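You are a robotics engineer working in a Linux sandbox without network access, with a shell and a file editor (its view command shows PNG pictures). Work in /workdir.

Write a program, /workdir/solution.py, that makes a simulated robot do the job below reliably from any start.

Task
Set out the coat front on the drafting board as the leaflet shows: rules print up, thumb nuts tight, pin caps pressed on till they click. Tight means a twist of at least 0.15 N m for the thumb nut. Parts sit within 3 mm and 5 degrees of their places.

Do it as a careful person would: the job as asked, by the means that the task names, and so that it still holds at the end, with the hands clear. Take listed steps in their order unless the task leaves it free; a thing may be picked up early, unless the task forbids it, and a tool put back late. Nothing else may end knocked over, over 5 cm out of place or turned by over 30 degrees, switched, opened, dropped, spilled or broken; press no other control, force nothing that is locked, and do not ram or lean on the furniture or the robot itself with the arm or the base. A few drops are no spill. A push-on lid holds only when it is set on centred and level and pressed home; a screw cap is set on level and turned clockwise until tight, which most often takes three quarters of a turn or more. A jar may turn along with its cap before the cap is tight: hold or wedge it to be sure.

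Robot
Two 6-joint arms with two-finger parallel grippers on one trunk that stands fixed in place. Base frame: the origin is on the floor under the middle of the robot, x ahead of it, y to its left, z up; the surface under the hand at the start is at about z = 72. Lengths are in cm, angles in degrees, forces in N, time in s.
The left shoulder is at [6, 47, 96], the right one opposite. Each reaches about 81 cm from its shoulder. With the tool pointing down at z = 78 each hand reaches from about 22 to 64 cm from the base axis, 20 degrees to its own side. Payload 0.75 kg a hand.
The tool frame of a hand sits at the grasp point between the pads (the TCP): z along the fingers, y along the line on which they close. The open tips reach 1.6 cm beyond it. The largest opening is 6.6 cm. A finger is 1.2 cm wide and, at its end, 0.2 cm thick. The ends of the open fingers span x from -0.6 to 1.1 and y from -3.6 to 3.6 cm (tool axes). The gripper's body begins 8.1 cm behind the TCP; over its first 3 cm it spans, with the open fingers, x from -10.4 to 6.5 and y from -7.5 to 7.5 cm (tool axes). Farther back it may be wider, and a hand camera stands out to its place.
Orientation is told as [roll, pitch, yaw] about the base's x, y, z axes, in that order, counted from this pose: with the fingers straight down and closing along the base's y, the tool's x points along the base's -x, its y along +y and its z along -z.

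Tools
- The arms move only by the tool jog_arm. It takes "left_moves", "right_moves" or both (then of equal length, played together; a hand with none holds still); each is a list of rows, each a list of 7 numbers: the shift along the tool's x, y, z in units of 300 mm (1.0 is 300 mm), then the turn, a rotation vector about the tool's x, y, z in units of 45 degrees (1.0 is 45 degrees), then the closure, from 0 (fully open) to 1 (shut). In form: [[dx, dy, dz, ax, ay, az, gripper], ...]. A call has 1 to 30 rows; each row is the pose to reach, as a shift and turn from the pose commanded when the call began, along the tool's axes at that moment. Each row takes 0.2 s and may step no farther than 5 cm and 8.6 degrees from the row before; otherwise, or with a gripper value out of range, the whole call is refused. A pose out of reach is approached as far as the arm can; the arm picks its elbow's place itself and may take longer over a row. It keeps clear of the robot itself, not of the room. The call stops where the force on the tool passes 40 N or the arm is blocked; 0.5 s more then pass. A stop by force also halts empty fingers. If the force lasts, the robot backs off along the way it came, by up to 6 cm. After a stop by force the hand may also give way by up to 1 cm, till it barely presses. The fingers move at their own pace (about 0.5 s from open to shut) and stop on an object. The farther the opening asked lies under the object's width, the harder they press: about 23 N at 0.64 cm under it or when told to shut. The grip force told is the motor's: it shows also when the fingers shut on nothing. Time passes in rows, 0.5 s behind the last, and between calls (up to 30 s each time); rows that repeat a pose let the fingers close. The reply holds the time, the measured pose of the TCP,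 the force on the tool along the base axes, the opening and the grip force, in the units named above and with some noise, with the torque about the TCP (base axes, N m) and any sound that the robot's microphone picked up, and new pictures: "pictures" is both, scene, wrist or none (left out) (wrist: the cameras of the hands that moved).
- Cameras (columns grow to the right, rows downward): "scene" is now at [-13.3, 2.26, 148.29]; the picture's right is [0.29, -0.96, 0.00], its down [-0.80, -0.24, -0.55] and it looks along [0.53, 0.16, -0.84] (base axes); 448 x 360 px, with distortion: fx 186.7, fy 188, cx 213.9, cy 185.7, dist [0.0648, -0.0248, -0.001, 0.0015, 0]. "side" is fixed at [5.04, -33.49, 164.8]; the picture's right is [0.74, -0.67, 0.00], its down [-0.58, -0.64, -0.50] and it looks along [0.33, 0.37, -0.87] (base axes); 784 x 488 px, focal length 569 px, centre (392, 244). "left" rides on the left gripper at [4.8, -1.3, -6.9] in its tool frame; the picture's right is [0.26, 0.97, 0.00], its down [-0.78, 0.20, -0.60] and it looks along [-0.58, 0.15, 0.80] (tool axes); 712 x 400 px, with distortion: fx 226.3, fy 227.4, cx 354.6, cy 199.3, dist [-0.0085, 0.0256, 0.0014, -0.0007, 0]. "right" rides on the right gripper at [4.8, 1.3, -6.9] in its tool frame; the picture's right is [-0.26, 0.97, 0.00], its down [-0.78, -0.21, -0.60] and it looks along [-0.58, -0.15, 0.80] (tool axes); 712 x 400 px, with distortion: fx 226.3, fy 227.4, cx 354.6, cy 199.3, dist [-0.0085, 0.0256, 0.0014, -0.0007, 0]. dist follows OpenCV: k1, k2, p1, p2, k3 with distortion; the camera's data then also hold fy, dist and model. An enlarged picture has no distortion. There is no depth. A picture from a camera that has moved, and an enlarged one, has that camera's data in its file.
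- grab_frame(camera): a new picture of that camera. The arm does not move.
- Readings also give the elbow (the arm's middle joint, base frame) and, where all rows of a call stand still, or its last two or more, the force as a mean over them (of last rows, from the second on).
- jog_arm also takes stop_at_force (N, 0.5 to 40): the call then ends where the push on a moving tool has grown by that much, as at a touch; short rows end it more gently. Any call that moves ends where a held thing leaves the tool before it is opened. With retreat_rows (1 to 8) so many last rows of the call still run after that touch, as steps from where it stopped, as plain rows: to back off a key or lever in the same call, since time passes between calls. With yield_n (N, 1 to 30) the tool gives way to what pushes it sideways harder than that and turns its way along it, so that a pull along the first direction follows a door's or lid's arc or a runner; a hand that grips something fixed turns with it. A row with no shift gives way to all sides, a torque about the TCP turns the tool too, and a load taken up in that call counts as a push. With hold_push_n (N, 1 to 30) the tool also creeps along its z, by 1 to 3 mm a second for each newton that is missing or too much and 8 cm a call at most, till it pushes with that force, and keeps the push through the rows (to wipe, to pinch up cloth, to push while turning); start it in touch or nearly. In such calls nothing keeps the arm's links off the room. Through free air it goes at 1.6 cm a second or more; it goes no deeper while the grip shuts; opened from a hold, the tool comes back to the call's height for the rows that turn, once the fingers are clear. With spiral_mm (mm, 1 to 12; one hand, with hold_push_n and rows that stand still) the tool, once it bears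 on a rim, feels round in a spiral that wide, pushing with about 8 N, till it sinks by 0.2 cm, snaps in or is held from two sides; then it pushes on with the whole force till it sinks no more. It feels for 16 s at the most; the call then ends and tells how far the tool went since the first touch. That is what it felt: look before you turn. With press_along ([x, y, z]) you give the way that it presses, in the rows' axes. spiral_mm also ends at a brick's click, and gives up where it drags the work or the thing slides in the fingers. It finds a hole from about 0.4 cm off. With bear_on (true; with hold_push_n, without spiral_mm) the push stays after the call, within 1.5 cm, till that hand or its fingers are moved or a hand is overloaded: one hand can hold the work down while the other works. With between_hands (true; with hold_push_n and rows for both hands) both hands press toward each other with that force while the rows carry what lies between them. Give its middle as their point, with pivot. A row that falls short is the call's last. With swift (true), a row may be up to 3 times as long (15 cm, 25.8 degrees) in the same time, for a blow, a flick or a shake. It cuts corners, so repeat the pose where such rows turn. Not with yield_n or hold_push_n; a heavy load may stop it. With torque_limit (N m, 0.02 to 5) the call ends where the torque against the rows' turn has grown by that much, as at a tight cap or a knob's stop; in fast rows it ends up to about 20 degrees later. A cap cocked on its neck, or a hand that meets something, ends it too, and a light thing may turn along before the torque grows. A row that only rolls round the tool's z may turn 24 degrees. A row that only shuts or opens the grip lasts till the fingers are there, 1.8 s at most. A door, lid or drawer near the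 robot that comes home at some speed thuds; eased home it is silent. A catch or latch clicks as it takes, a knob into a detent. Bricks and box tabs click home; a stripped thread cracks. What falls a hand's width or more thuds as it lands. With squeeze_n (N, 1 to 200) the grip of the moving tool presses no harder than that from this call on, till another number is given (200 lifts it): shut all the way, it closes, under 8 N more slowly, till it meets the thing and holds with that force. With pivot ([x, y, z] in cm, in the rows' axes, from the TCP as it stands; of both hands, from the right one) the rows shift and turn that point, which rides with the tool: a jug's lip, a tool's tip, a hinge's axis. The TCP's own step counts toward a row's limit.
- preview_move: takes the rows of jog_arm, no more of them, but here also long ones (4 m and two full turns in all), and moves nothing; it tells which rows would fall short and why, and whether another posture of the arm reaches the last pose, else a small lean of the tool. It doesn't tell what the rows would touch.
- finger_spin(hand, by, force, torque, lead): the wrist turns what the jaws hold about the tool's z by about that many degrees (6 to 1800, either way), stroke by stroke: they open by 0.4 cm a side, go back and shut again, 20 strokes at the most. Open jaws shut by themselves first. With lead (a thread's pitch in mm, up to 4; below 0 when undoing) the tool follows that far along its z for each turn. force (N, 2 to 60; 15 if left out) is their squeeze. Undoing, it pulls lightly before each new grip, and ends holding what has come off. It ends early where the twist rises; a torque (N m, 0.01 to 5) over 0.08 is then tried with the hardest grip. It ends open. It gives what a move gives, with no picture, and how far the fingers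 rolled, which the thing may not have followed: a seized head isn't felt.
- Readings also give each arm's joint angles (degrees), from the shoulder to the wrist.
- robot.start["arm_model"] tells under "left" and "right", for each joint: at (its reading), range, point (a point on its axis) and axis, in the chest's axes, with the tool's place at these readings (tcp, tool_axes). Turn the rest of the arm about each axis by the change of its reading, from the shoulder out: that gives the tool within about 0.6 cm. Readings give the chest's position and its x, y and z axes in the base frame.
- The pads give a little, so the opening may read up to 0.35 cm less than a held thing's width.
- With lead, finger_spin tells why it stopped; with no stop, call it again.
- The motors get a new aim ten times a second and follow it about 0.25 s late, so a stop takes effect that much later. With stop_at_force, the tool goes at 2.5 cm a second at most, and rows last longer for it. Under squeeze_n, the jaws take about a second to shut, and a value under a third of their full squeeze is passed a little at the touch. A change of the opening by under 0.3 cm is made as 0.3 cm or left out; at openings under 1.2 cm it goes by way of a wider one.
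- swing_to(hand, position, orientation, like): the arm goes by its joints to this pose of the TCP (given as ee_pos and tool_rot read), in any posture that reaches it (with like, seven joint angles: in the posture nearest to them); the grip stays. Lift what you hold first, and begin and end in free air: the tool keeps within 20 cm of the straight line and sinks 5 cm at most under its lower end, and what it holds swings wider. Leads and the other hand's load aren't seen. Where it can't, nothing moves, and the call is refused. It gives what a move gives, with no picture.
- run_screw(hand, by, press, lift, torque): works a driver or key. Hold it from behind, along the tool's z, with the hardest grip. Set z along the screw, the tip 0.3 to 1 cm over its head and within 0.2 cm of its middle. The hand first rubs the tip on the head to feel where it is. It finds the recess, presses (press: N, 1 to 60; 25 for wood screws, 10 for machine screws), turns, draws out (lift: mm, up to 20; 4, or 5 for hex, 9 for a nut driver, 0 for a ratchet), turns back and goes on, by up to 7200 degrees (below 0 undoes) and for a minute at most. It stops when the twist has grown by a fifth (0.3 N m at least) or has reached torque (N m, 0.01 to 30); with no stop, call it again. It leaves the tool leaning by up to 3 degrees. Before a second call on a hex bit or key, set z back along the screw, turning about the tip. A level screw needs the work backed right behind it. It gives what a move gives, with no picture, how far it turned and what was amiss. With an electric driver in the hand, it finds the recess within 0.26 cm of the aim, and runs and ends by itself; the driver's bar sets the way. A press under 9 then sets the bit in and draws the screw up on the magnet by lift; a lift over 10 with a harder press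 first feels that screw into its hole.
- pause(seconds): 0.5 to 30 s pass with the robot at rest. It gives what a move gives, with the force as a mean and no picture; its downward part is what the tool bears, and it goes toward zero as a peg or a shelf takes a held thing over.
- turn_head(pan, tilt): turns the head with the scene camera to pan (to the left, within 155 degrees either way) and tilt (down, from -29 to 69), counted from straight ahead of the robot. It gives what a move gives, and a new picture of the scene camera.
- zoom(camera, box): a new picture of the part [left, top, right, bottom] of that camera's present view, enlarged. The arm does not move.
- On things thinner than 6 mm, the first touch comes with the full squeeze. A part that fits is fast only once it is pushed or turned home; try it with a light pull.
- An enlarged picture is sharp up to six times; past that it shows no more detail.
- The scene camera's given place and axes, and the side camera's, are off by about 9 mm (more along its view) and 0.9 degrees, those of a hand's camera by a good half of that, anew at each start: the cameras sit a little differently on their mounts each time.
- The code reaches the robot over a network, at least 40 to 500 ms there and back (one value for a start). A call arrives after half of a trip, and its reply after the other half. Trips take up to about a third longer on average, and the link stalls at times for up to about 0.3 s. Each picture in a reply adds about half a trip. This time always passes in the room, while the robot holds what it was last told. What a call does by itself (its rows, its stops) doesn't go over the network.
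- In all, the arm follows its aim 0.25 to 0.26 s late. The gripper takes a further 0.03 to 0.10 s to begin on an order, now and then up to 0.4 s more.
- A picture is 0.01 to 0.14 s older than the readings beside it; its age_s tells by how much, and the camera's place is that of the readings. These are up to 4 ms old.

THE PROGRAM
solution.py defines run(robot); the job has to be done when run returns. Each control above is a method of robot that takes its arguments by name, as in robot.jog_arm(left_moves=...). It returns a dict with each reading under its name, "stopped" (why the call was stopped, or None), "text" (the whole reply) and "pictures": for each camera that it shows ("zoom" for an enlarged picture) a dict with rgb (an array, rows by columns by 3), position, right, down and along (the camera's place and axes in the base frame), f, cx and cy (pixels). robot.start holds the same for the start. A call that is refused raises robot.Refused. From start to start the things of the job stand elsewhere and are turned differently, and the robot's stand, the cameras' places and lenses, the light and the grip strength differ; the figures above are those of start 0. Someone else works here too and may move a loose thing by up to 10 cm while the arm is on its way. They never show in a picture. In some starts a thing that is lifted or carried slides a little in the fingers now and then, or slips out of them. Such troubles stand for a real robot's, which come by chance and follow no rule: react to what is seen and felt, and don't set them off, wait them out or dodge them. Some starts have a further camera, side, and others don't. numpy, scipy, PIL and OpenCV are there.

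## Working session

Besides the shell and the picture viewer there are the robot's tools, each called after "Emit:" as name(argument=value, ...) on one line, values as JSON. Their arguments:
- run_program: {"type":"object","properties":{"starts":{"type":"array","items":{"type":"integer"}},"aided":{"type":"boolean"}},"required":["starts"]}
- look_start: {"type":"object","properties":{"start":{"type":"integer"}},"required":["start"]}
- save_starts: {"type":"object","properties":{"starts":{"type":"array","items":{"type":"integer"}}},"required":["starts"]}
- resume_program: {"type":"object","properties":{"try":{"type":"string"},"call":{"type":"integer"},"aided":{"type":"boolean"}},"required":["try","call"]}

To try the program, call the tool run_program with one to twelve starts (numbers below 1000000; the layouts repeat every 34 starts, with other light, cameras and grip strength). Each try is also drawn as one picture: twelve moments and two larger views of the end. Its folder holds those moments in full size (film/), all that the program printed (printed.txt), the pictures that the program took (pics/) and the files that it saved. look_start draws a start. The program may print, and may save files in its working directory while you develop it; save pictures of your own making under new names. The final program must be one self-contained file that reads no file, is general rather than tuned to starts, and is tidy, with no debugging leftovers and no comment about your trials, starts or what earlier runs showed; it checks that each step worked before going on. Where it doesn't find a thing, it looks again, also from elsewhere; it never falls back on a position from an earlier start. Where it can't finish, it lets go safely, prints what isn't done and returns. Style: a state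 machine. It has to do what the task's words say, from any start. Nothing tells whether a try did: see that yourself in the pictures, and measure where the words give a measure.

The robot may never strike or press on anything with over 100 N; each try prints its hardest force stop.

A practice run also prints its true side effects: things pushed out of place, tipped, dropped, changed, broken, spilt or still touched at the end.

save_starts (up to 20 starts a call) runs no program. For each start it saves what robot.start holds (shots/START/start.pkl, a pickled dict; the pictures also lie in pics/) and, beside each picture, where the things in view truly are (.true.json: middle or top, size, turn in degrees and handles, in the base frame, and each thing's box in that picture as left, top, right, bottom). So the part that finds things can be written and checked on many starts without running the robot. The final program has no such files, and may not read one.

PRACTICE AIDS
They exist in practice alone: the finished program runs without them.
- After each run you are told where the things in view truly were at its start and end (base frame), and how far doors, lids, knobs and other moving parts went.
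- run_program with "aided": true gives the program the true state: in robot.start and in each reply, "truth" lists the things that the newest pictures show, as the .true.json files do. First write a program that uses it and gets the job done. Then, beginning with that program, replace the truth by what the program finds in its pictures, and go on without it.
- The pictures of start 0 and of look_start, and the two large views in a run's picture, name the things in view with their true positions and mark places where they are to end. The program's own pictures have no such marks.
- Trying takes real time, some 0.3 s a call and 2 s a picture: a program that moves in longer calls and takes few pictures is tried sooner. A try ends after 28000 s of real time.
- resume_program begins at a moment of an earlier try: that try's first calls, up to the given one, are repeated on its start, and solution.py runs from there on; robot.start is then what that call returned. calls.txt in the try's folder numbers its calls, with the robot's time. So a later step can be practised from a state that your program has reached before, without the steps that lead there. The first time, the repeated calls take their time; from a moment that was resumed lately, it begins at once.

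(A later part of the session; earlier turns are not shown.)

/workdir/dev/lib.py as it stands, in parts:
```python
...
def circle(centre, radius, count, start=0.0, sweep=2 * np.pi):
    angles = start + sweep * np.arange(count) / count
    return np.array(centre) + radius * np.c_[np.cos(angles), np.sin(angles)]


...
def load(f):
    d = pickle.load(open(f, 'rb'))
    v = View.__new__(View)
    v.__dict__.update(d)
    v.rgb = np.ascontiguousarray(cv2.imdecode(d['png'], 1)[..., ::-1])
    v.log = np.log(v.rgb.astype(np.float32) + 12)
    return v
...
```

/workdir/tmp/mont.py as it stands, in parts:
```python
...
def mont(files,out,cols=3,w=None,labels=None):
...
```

Emit:
resume_program(try="015_start0", call=45)

```text
start 0: the program ran to its end; ended at 449 s after 345 calls; force stops 0; side effects: none; picture: runs/020_start0/film.png
truly, at the start (base frame, cm): drafting board middle [42.4, 11.6, 74.2], turned 85.0 degrees; long drafting rule middle [44.5, 51.7, 73.8], turned -2.0 degrees; long drafting rule middle [44.2, 46.5, 73.8], turned -2.0 degrees; top line rule middle [43.8, 36.1, 73.8], turned -2.0 degrees; chest line rule middle [51.0, -16.0, 73.8], turned 0.0 degrees; waist line rule middle [51.0, -11.0, 73.8], turned 0.0 degrees; pocket line rule middle [51.0, -21.0, 73.8], turned 0.0 degrees; lapel rule middle [44.0, 41.3, 73.8], turned -2.0 degrees; armhole template middle [51.6, -28.1, 73.8], turned 0.0 degrees; button peg middle [30.1, -31.7, 74.3], turned 168.0 degrees; button peg middle [27.5, -17.6, 73.5], turned 36.0 degrees; thumb nut middle [39.5, -11.5, 73.5], turned 90.0 degrees; thumb nut middle [39.5, -17.5, 73.5], turned 90.0 degrees; thumb nut middle [39.5, -23.5, 73.5], turned 90.0 degrees; thumb nut middle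 [40.9, -28.7, 73.5], turned -175.0 degrees; pin cap middle [34.8, -10.9, 73.6], turned 90.0 degrees
truly, at the end (base frame, cm): drafting board middle [42.4, 11.6, 74.2], turned 85.0 degrees; long drafting rule middle [44.5, 51.7, 73.8], turned -2.0 degrees; long drafting rule middle [44.2, 46.5, 73.8], turned -2.0 degrees; top line rule middle [43.8, 36.1, 73.8], turned -2.0 degrees; chest line rule middle [51.0, -16.0, 73.8], turned 0.0 degrees; waist line rule middle [51.0, -11.0, 73.8], turned 0.0 degrees; pocket line rule middle [51.0, -21.0, 73.8], turned 0.0 degrees; lapel rule middle [44.0, 41.3, 73.8], turned -2.0 degrees; armhole template middle [51.6, -28.1, 73.8], turned 0.0 degrees; button peg middle [30.1, -31.7, 74.3], turned 168.0 degrees; button peg middle [27.5, -17.6, 73.5], turned 36.0 degrees; thumb nut middle [39.5, -11.5, 73.5], turned 90.0 degrees; thumb nut middle [39.5, -17.5, 73.5], turned 90.0 degrees; thumb nut middle [39.5, -23.5, 73.5], turned 90.0 degrees; thumb nut middle [40.9, -28.7, 73.5], turned -175.0 degrees; pin cap middle [34.8, -10.9, 73.6], turned 90.0 degrees
```

```bash
cd /workdir && d=$(ls -d runs/* | tail -1); cat > tmp/plot.py <<'E'
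import cv2,numpy as np
COL=[(0,0,255),(0,160,0),(255,0,0),(0,160,200),(200,0,200),(160,160,0),(0,0,0)]
def plot(series,title='',W=520,H=330,lines=True):
    im=np.full((H,W,3),255,np.uint8); X=np.concatenate([s[0] for s in series]);Y=np.concatenate([s[1] for s in series])
    x0,x1,y0,y1=X.min(),X.max()+1e-9,Y.min(),Y.max()+1e-9
    P=lambda x,y:(int(45+(x-x0)/(x1-x0)*(W-55)),int(H-25-(y-y0)/(y1-y0)*(H-50)))
    for t in np.linspace(0,1,6):
        y=y0+t*(y1-y0);x=x0+t*(x1-x0);cv2.line(im,P(x0,y),P(x1,y),(225,225,225));cv2.putText(im,'%.2f'%y,(0,P(x0,y)[1]),0,.38,0);cv2.putText(im,'%.2f'%x,(P(x,y0)[0]-20,H-6),0,.38,0)
    for k,(xs,ys) in enumerate(series):
        p=[P(x,y) for x,y in zip(xs,ys)]
        for a,b in zip(p,p[1:]):
            if lines: cv2.line(im,a,b,COL[k%7],1,16)
        for a in p: cv2.circle(im,a,2,COL[k%7],-1)
    cv2.putText(im,title,(50,14),0,.5,0); return im
E
python3 - $d <<'E'
import sys,pickle,numpy as np; sys.path[:0]=['tmp']
from plot import plot; from mont import mont
D=pickle.load(open(sys.argv[1]+'/stairs.pkl','rb'))
mont([plot([(np.arange(len(r)),np.degrees(r[:,1,j]-r[0,1,j])) for j in range(6)],n) for n,r in D.items()],'tmp/m1.png',3)
E
```

```text
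(no output)
```

View /workdir/tmp/m1.png

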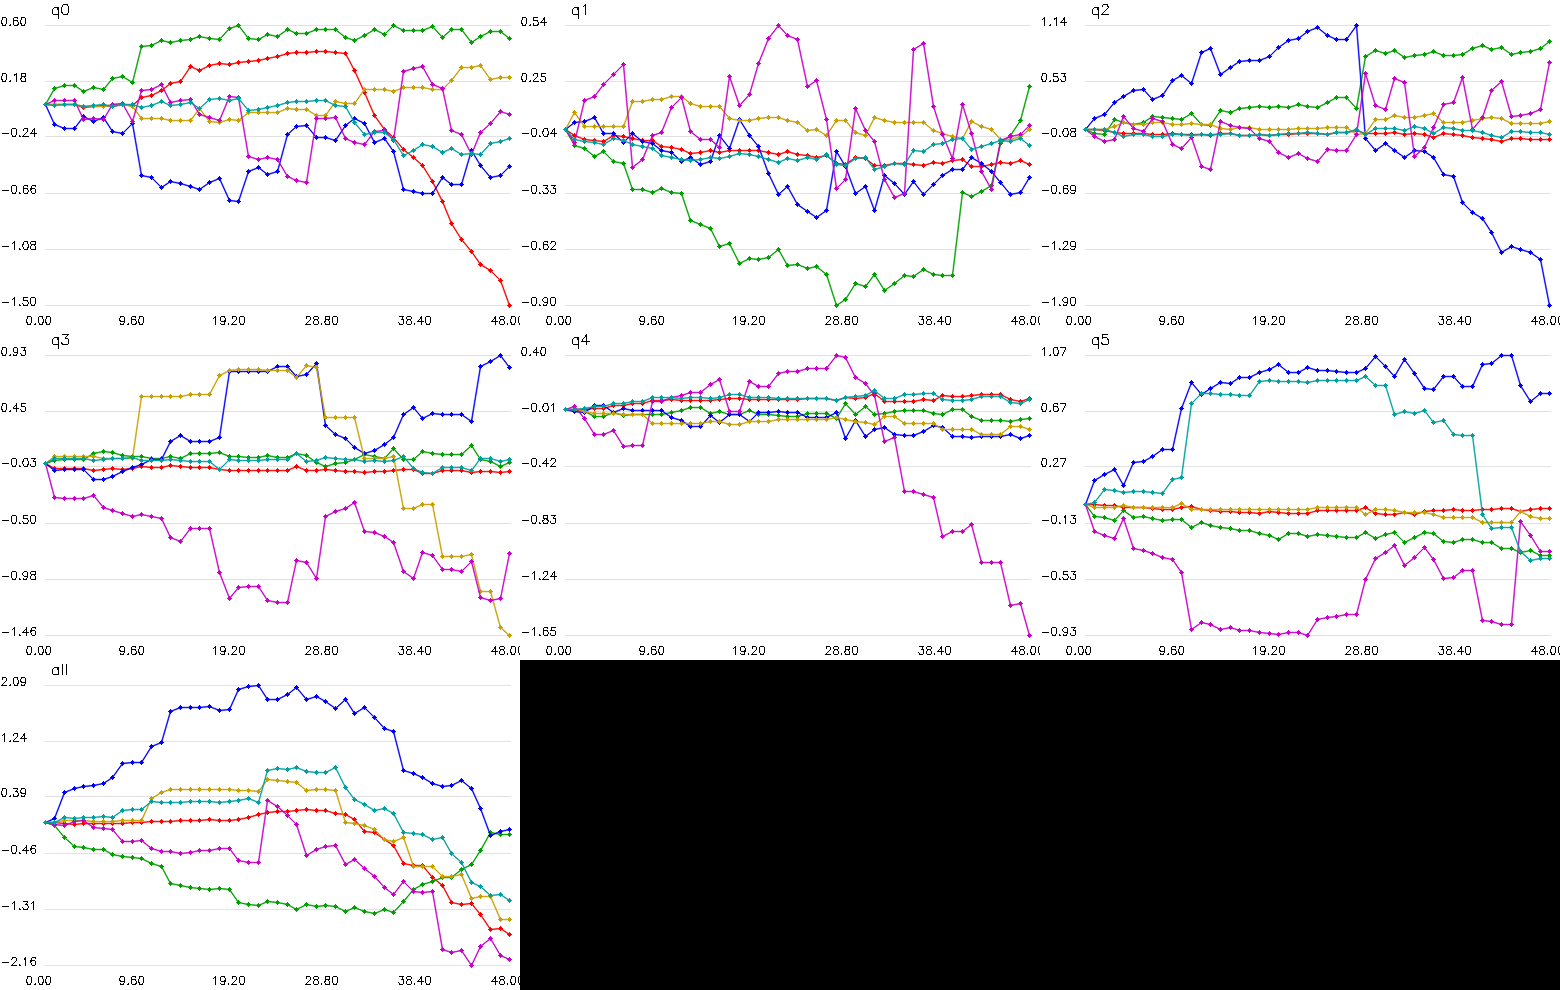

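```bash
cd /workdir; ls; ls src dev tmp; wc -l src/*.py dev/*.py; cat build.py; cat src/10_geometry.py
```

```text
build.py
dev
pics
runs
shots
solution.py
src
start0
tmp
dev:
base0.py
base1.py
fr0.py
kin0.py
lib.py
trk0.py
x1.py
x2.py
x3.py
x4.py
x5.py
x_base.py
x_survey.py

src:
10_geometry.py
20_view.py
30_board.py
40_arm.py
45_setup.py
50_parts.py
debug.py

tmp:
007_start0.pkl
007_start7.pkl
a.py
a.txt
board_rect.png
col.pkl
d1.py
f1.py
lay.py
left_rect.png
m1.png
m2.png
mont.py
mosaic11.png
p1.py
p2.py
plot.py
poly.npy
r2.py
rect.py
right_rect.png
sub.py
truth.py
v1.py
v2.py
   161 src/10_geometry.py
   144 src/20_view.py
    76 src/30_board.py
   269 src/40_arm.py
    87 src/45_setup.py
   193 src/50_parts.py
    73 src/debug.py
    34 dev/base0.py
    58 dev/base1.py
    30 dev/fr0.py
    40 dev/kin0.py
  1003 dev/lib.py
   104 dev/trk0.py
    12 dev/x1.py
    24 dev/x2.py
    35 dev/x3.py
    41 dev/x4.py
    16 dev/x5.py
   106 dev/x_base.py
    36 dev/x_survey.py
  2542 total
import sys,glob,re
# build.py [experiment.py | --final]: joins src/NN_*.py into solution.py
text=''.join(open(f).read() for f in sorted(glob.glob('/workdir/src/[0-9]*.py')))
arg=sys.argv[1] if len(sys.argv)>1 else ''
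if arg=='--final':
    text=''.join(l for l in text.splitlines(True) if not l.rstrip().endswith('#D'))
else:
    text+=open('/workdir/src/debug.py').read()
    open('/workdir/dev/lib.py','w').write(text)
    if arg: text+='\n'+(open('/workdir/dev/x_base.py').read() if 'main' not in arg else '')+open(arg).read()
open('/workdir/solution.py','w').write(text)
compile(text,'solution.py','exec')
print(len(text.splitlines()),'lines')
import cv2
import numpy as np

cv2.setNumThreads(1)

# ----------------------------------------------------------------------------
# Rigid-body helpers (cm, radians; a twist is a shift and a turn in world axes)
# ----------------------------------------------------------------------------

DEG = np.pi / 180
UP = np.array([0.0, 0.0, 1.0])
DOWNWARD = np.diag([-1.0, 1.0, -1.0])


def pose(R=np.eye(3), p=(0, 0, 0)):
    T = np.eye(4)
    T[:3, :3], T[:3, 3] = R, p
    return T


def inv(T):
    return pose(T[:3, :3].T, -T[:3, :3].T @ T[:3, 3])


def apply(T, points):
    return np.asarray(points, float) @ T[:3, :3].T + T[:3, 3]


def turn(vector):
    return cv2.Rodrigues(np.array(vector, float))[0]


def rot(axis, angle):
    """Rotation about axis 0, 1 or 2, for one angle or an array of them."""
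    R = np.zeros(np.shape(angle) + (3, 3))
    i, j = (axis + 1) % 3, (axis + 2) % 3
    R[..., axis, axis] = 1
    R[..., i, i] = R[..., j, j] = np.cos(angle)
    R[..., j, i] = np.sin(angle)
    R[..., i, j] = -np.sin(angle)
    return R


def rotvec(R):
    sine = np.array([R[2, 1] - R[1, 2], R[0, 2] - R[2, 0], R[1, 0] - R[0, 1]]) / 2
    size, cosine = np.linalg.norm(sine), (np.trace(R) - 1) / 2
    if cosine < -0.9:
        return cv2.Rodrigues(np.ascontiguousarray(R))[0].ravel()
    return sine * np.arctan2(size, cosine) / max(size, 1e-12)


def nudged(T, twist):
    return pose(turn(twist[3:]) @ T[:3, :3], T[:3, 3] + twist[:3])


def twist_between(A, B):
    return np.r_[B[:3, 3] - A[:3, 3], rotvec(B[:3, :3] @ A[:3, :3].T)]


def shifted(T, shift):
    return pose(T[:3, :3], T[:3, 3] + shift)


def raised(T, height):
    return shifted(T, height * UP)


def flat(x, y, z, yaw=0.0):
    return pose(rot(2, yaw), (x, y, z))


def heading(vector):
    return np.arctan2(vector[1], vector[0])


def wrap(angle):
    return (angle + np.pi) % (2 * np.pi) - np.pi


def tool_down(yaw, tilt=0.0):
    """Fingers down, their tips swung out by tilt toward the heading yaw."""
    return rot(2, yaw) @ rot(1, -np.asarray(tilt)) @ DOWNWARD


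def twists_about(centre, axes, point):
    """Twists at point (columns) for unit shifts along, and turns about, axes through centre."""
    J = np.zeros((6, 6))
    J[:3, :3] = J[3:, 3:] = axes
    J[:3, 3:] = np.cross(axes.T, point - centre).T
    return J


def stiffness(cm, degrees):
    """Information matrix of a pose that is known to within so many cm and degrees."""
    return np.diag(np.r_[np.ones(3) * cm, np.ones(3) * degrees * DEG] ** -2.0)


# ----------------------------------------------------------------------------
# Arm kinematics. Joints: azimuth, shoulder, elbow, forearm roll, wrist, hand roll
# ----------------------------------------------------------------------------

UPPER_ARM = np.array([5.955, 0.0, 30.0])
FOREARM, HAND = 30.0, 19.97
FLANGE = np.array([[0.0, 0, 1], [0, 1, 0], [-1, 0, 0]])
TIP = 1.6


def forward(shoulder, q):
    """The tool's pose, and a point on and the direction of each joint's axis."""
    base = rot(2, q[0])
    upper = base @ rot(1, q[1])
    fore = upper @ rot(1, q[2] - np.pi / 2) @ rot(0, q[3])
    hand = fore @ rot(1, q[4]) @ rot(0, q[5])
    elbow = shoulder + upper @ UPPER_ARM
    wrist = elbow + FOREARM * fore[:, 0]
    points = np.array([shoulder, shoulder, elbow, wrist, wrist, wrist])
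    axes = np.array([UP, base[:, 1], base[:, 1], fore[:, 0], fore[:, 1], hand[:, 0]])
    return pose(hand @ FLANGE, wrist + HAND * hand[:, 0]), points, axes


def inverse(shoulder, T, bend=1.0):
    """Elbow-up joint angles, and the wrist's distance from the shoulder, for one pose or many."""
    d = T[..., :3, 3] - HAND * T[..., :3, 2] - shoulder
    span, upper = np.linalg.norm(d, axis=-1), np.linalg.norm(UPPER_ARM)
    offset = np.arctan2(UPPER_ARM[0], UPPER_ARM[2])
    fold = np.arccos(np.clip((span ** 2 - upper ** 2 - FOREARM ** 2) / (2 * upper * FOREARM), -1, 1))
    azimuth = np.arctan2(d[..., 1], d[..., 0])
    pitch = (np.arctan2(np.hypot(d[..., 0], d[..., 1]), d[..., 2]) - offset
             - np.arctan2(FOREARM * np.sin(fold), upper + FOREARM * np.cos(fold)))
    fore = rot(2, azimuth) @ rot(1, pitch + fold + offset - np.pi / 2)
    W = np.swapaxes(fore, -1, -2) @ T[..., :3, :3] @ FLANGE.T
    return np.stack([azimuth, pitch, fold + offset,
                     np.arctan2(bend * W[..., 1, 0], -bend * W[..., 2, 0]),
                     bend * np.arccos(np.clip(W[..., 0, 0], -1, 1)),
                     np.arctan2(bend * W[..., 0, 1], bend * W[..., 0, 2])], -1), span


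# Sections of a finger: tool z, half its width, and its inner and outer face beyond half the opening.
FINGER = np.array([[-8.1, 2.8, 0.9, 2.7], [-4.5, 2.95, 0.62, 2.6], [-2.0, 1.95, 0.36, 1.7],
                   [0.0, 1.2, 0.16, 0.8], [TIP, 0.6, 0.0, 0.25]])


def finger_section(z):
    return [np.interp(z, FINGER[:, 0], FINGER[:, k]) for k in (1, 2, 3)]


def grid(*axes):
    return np.stack(np.meshgrid(*axes, indexing='ij'), -1).reshape(-1, len(axes))


def gripper_points(opening):
    """Points on the outside of the gripper, in the tool frame."""
    fingers = []
    for z in (TIP, 1.0, 0.3, -0.5, -1.4, -2.4, -3.4, -4.5):
        half, inner, outer = finger_section(z)
        faces = opening / 2 + np.array([inner, outer])
        fingers.append(grid([-half, 0, half], np.r_[faces, -faces], [z]))
    return np.vstack(fingers + [grid([-3.3, 3.3], np.linspace(-7.5, 7.5, 11), [-8.1]),
                                grid([5.0, 6.6], [-2.5, -1, 1, 2.5], [-6.8, -8.4]),
                                grid([-10.8, -8], [-2.3, 0, 2.3], [-10, -14]),
                                grid([-3.5, 3.5], [-3.5, 3.5], [-12, -22])])
```

```bash
cd /workdir; cat src/20_view.py src/30_board.py
```

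```text
# ----------------------------------------------------------------------------
# Pictures, and fitting a model's edges to them
# ----------------------------------------------------------------------------

class View:
    """A picture with its camera's pose; for a hand camera also the hand's."""

    def __init__(self, picture):
        self.rgb = np.ascontiguousarray(picture['rgb'])
        self.focal = np.array([picture['f'], picture.get('fy', picture['f'])])
        self.centre = np.array([picture['cx'], picture['cy']]) - 0.5
        self.dist = np.array(picture.get('dist', np.zeros(5)), float)
        u, _, vt = np.linalg.svd(np.array([picture[k] for k in ('right', 'down', 'along')], float).T)
        self.told = self.camera = pose(u @ vt, picture['position'])
        self.tool = self.opening = self.q = None
        self.log = np.log(self.rgb.astype(np.float32) + 12)

    def project(self, points):
        P = apply(inv(self.camera), points)
        depth = np.maximum(P[..., 2], 0.01)
        x, y, k = P[..., 0] / depth, P[..., 1] / depth, self.dist
        r = np.minimum(x * x + y * y, 4)
        gain = 1 + r * (k[0] + r * k[1])
        bend = (x * x + y * y) < 4
        return np.stack([x * gain + bend * (2 * k[2] * x * y + k[3] * (r + 2 * x * x)),
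                         y * gain + bend * (k[2] * (r + 2 * y * y) + 2 * k[3] * x * y)], -1) * self.focal + self.centre

    def behind_fingers(self, points, margin):
        tool = inv(self.tool)
        start, eye = apply(tool, points), apply(tool, self.camera[:3, 3])
        depth = np.linspace(TIP, eye[2] + 0.3, 28)
        share = (depth - start[:, 2:]) / (eye[2] - start[:, 2:])
        x, y = (np.abs(start[:, k:k + 1] + share * (eye[k] - start[:, k:k + 1])) for k in (0, 1))
        half, inner, outer = finger_section(depth)
        y = y - self.opening / 2
        return ((share > 0) & (x < half + margin) & (y > inner - margin) & (y < outer + margin)).any(1)

    def shows(self, points, margin=0.15):
        """Which points lie inside the picture, and not behind this hand's own fingers."""
        u = self.project(points)
        seen = ((u > 3) & (u < np.array(self.rgb.shape[1::-1]) - 4)).all(-1)
        if self.tool is not None and seen.any():
            seen[seen] = ~self.behind_fingers(np.asarray(points)[seen], margin)
        return seen

    def sample(self, image, pixels):
        pixels = np.clip(pixels, -9, 9999).astype(np.float32)
        return cv2.remap(image, pixels[..., 0], pixels[..., 1], cv2.INTER_LINEAR, borderMode=cv2.BORDER_REPLICATE)

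    def plan(self, image, centre, half, scale):
        """The level square around centre seen from above (rows along x), and its points."""
        steps = np.arange(-round(half * scale), round(half * scale) + 1) / scale
        points = grid(steps, steps, [0]).reshape(len(steps), len(steps), 3) + centre
        return self.sample(image, self.project(points)), points


class Fit:
    """A pose fitted to a picture, with its information matrix and the share of edges that agree."""

    def __init__(self, T, information=np.zeros((6, 6)), kinds=np.zeros(0, int), agrees=np.zeros(0, bool)):
        self.T, self.information, self.kinds, self.agrees = T, information, kinds, agrees
        self.seen, self.agreeing = len(agrees), int(agrees.sum())
        self.share = self.agreeing / max(self.seen, 1)


def fit_edges(view, model, T, prior, reaches, anchor=None):
    """Moves the pose T until the model's edges lie on the picture's.

    The model gives edge points with their direction and outward normal, and scores the
    profiles across them. prior ties the pose to anchor; reaches are search widths in pixels.
    """
    anchor = T if anchor is None else anchor
    for reach in reaches:
        points, along, outward, kinds = model.edges(view, T)
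        if len(points) < 6:
            return Fit(T)
        world = apply(T, points)
        pixels = view.project(world)
        slope = np.stack([view.project(world + 1e-3 * e) - pixels for e in np.eye(3)], -1) * 1e3
        tangent = np.einsum('nij,nj->ni', slope, along @ T[:3, :3].T)
        tangent /= np.linalg.norm(tangent, axis=1, keepdims=True) + 1e-9
        normal = tangent[:, ::-1] * [-1, 1]
        scale = np.einsum('ni,nij,nj->n', normal, slope, outward @ T[:3, :3].T)
        normal *= np.where(scale < 0, -1, 1)[:, None]
        offsets = np.arange(-reach - 6, reach + 6.1, 0.5)
        line = pixels[:, None] + normal[:, None] * offsets[:, None]
        profiles = sum(view.sample(model.image(view), line + side * tangent[:, None]) for side in (-1, 0, 1)) / 3
        score, strength = model.score(profiles, np.arange(12, len(offsets) - 12), kinds, np.abs(scale))
        before, at, after = score[:, :-2], score[:, 1:-1], score[:, 2:]
        peaks = np.where((at >= before) & (at > after), strength[:, 1:-1], 0)
        places = offsets[13:-13] + 0.25 * np.clip((after - before) / np.maximum(2 * at - before - after, 1e-6), -1, 1)
        gradient = np.einsum('ni,nij->nj', normal, slope)
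        spread, rows = max(0.3 * reach, 0.8), np.arange(len(points))
        for _ in range(4):
            world = apply(T, points)
            now = ((view.project(world) - pixels) * normal).sum(1)
            votes = peaks * np.exp(-0.5 * ((places - now[:, None]) / spread) ** 2)
            best = votes.argmax(1)
            miss, vote = places[rows, best] - now, votes[rows, best]
            weight = vote / (vote + 0.15) / (spread ** 2 + miss ** 2)
            J = np.c_[gradient, np.cross(world - T[:3, 3], gradient)]
            information = J.T @ (J * weight[:, None])
            T = nudged(T, np.linalg.solve(information + prior, J.T @ (weight * miss) + prior @ twist_between(T, anchor)))
    agrees = (vote > 0.1) & (np.abs(miss) < 1.0 + view.focal[0] / 2000)
    view.marks = getattr(view, 'marks', []) + [(view.project(apply(T, points)), agrees)]  #D
    return Fit(T, information, kinds, agrees)


def best_fit(view, model, T, spread, starts=8):
    """The best of several fits begun around T; spread holds the doubts about T along the world's axes."""
    prior, random = np.diag(np.array(spread) ** -2.0), np.random.default_rng(0)
    best = fit_edges(view, model, T, prior, (6, 3, 2))
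    for _ in range(starts):
        if best.share > 0.93:
            break
        fit = fit_edges(view, model, nudged(T, random.normal(size=6) * spread), prior, (6, 3, 2), T)
        if fit.agreeing * fit.share > best.agreeing * best.share:
            best = fit
    view.marks = [m for m in getattr(view, 'marks', []) if m[1] is best.agrees]  #D
    return best


def polyline(corners, step, closed=False):
    """Evenly spaced points along a plane polyline with their direction and right-hand normal."""
    corners = np.array(corners, float)
    pieces = []
    for a, b in zip(corners, np.roll(corners, -1, 0)[:None if closed else -1]):
        length = np.linalg.norm(b - a)
        count = max(1, round(length / step))
        d = (b - a) / length
        xy = a + (np.arange(count)[:, None] + 0.5) / count * (b - a)
        pieces.append(np.c_[xy, np.tile([0, d[0], d[1], 0, d[1], -d[0], 0], (count, 1))])
    return np.vstack(pieces)


def circle(centre, radius, count, start=0.0, sweep=2 * np.pi):
    angles = start + sweep * np.arange(count) / count
    return np.array(centre) + radius * np.c_[np.cos(angles), np.sin(angles)]


def rectangle(centre, length, width):
    return np.array(centre) + np.array([[1, 1], [-1, 1], [-1, -1], [1, -1]]) * [length / 2, width / 2]


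# ----------------------------------------------------------------------------
# The drafting board. Its frame: middle of the top face, x toward TOP, y toward the labels
# ----------------------------------------------------------------------------

TABLE_Z, BOARD_Z = 72.0, 74.0
BOARD_SIZE = (34.0, 24.0)
TOP, CHEST, WAIST, POCKET, SIDE, FRONT = 13.5, 2.1, -7.1, -12.5, 6.5, -6.5
PINS = {(TOP, SIDE): 2.3, (TOP, -0.4): 2.3, (TOP, FRONT): 1.8, (CHEST, SIDE): 2.3, (CHEST, FRONT): 1.8,
        (WAIST, SIDE): 1.8, (WAIST, FRONT): 2.3, (POCKET, SIDE): 1.8, (POCKET, FRONT): 1.8}
STUDS = [pin for pin in PINS if pin[0] in (TOP, POCKET) and pin[1] in (SIDE, FRONT)]
BUTTONHOLES = [(-2.5, -9.8), (-8.8, -9.8)]
PRINTED = ([[(x, -8.5), (x, 9.0)] for x in (TOP, CHEST, WAIST, POCKET)]
           + [[(-16.0, y), (15.5, y)] for y in (SIDE, FRONT)] + [[(WAIST, FRONT), (TOP, -0.4)]])
LABELS = [rectangle((x, 10.4), 4.4, 1.8) for x in (CHEST, WAIST)]


class Board:
    """The board's printed lines and outline as an edge model."""
    LINE, RIM, PATCH = range(3)

    def __init__(self):
        self.T = None
        self.covers = []
        groups = ([(polyline(line, 0.4), self.LINE) for line in PRINTED]
                  + [(polyline(rectangle((0, 0), *BOARD_SIZE), 0.6, True), self.RIM)]
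                  + [(polyline(label, 0.4, True), self.PATCH) for label in LABELS[1:]]
                  + [(polyline(circle(hole, 0.45, 10), 1, True), self.PATCH) for hole in BUTTONHOLES])
        samples = np.vstack([group for group, _ in groups])
        kinds = np.concatenate([np.full(len(group), kind) for group, kind in groups])
        free = np.linalg.norm(samples[:, None, :2] - np.array(list(PINS)), axis=2).min(1) > 0.9
        self.samples, self.kinds = samples[free], kinds[free]

    def image(self, view):
        return view.log[..., 0]

    def edges(self, view, T):
        points = self.samples[:, :3]
        keep = view.shows(apply(T, points), 0.3)
        if self.covers and keep.any():
            hidden = np.zeros(view.rgb.shape[:2], np.uint8)
            for shape, where in self.covers:
                shape.paint(hidden, view, where)
            u = view.project(apply(T, points[keep])).astype(int)
            keep[keep] = cv2.dilate(hidden, np.ones((9, 9)))[u[:, 1], u[:, 0]] == 0
        return points[keep], self.samples[keep, 3:6], self.samples[keep, 6:], self.kinds[keep]

    def score(self, profiles, at, kinds, scale):
        rows = np.arange(len(profiles))[:, None]
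        smooth, total = cv2.blur(profiles, (3, 1)), np.cumsum(profiles, 1)
        wide = np.clip(np.round(0.16 * scale + 3), 3, 10).astype(int)[:, None]
        core = np.maximum(wide // 2 - 1, 1)
        middle = (total[rows, at + core] - total[rows, at - core - 1]) / (2 * core + 1)
        left, right = smooth[rows, at - wide], smooth[rows, at + wide]
        line = (left + right) / 2 - middle - 0.3 * np.abs(left - right)
        level = np.exp(smooth)
        step = (level[:, at - 2] - level[:, at + 2]) / np.maximum(level[:, at - 6], level[:, at + 6])
        score = np.choose(kinds[:, None], [line, step, -step])
        return score, np.clip((score - 0.05) / 0.2, 0, 1)

    def guesses(self, view, centre, half):
        """Poses of the board in the square around centre, by matching its drawing; best first."""
        scale = 3
        plan, points = view.plan(cv2.GaussianBlur(self.image(view), (0, 0), 0.7), centre, half, scale)
        plan = np.clip(cv2.GaussianBlur(plan - cv2.medianBlur(plan, 5), (0, 0), 1), -0.1, 0.02)
        ink = self.samples[self.kinds == self.LINE, :2]
        found, size = [], 19 * scale
        for yaw in np.arange(0, 360, 3) * DEG:
            drawing = np.zeros((2 * size + 1, 2 * size + 1), np.float32)
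            spots = np.round(ink @ rot(2, yaw)[:2, :2].T * scale).astype(int) + size
            drawing[spots[:, 0], spots[:, 1]] = -1
            match = cv2.matchTemplate(plan, cv2.GaussianBlur(drawing, (0, 0), 1), cv2.TM_CCOEFF_NORMED)
            row, column = np.unravel_index(match.argmax(), match.shape)
            found.append((match.max(), flat(*points[row + size, column + size], yaw)))
        return [T for _, T in sorted(found, key=lambda entry: -entry[0])]
```

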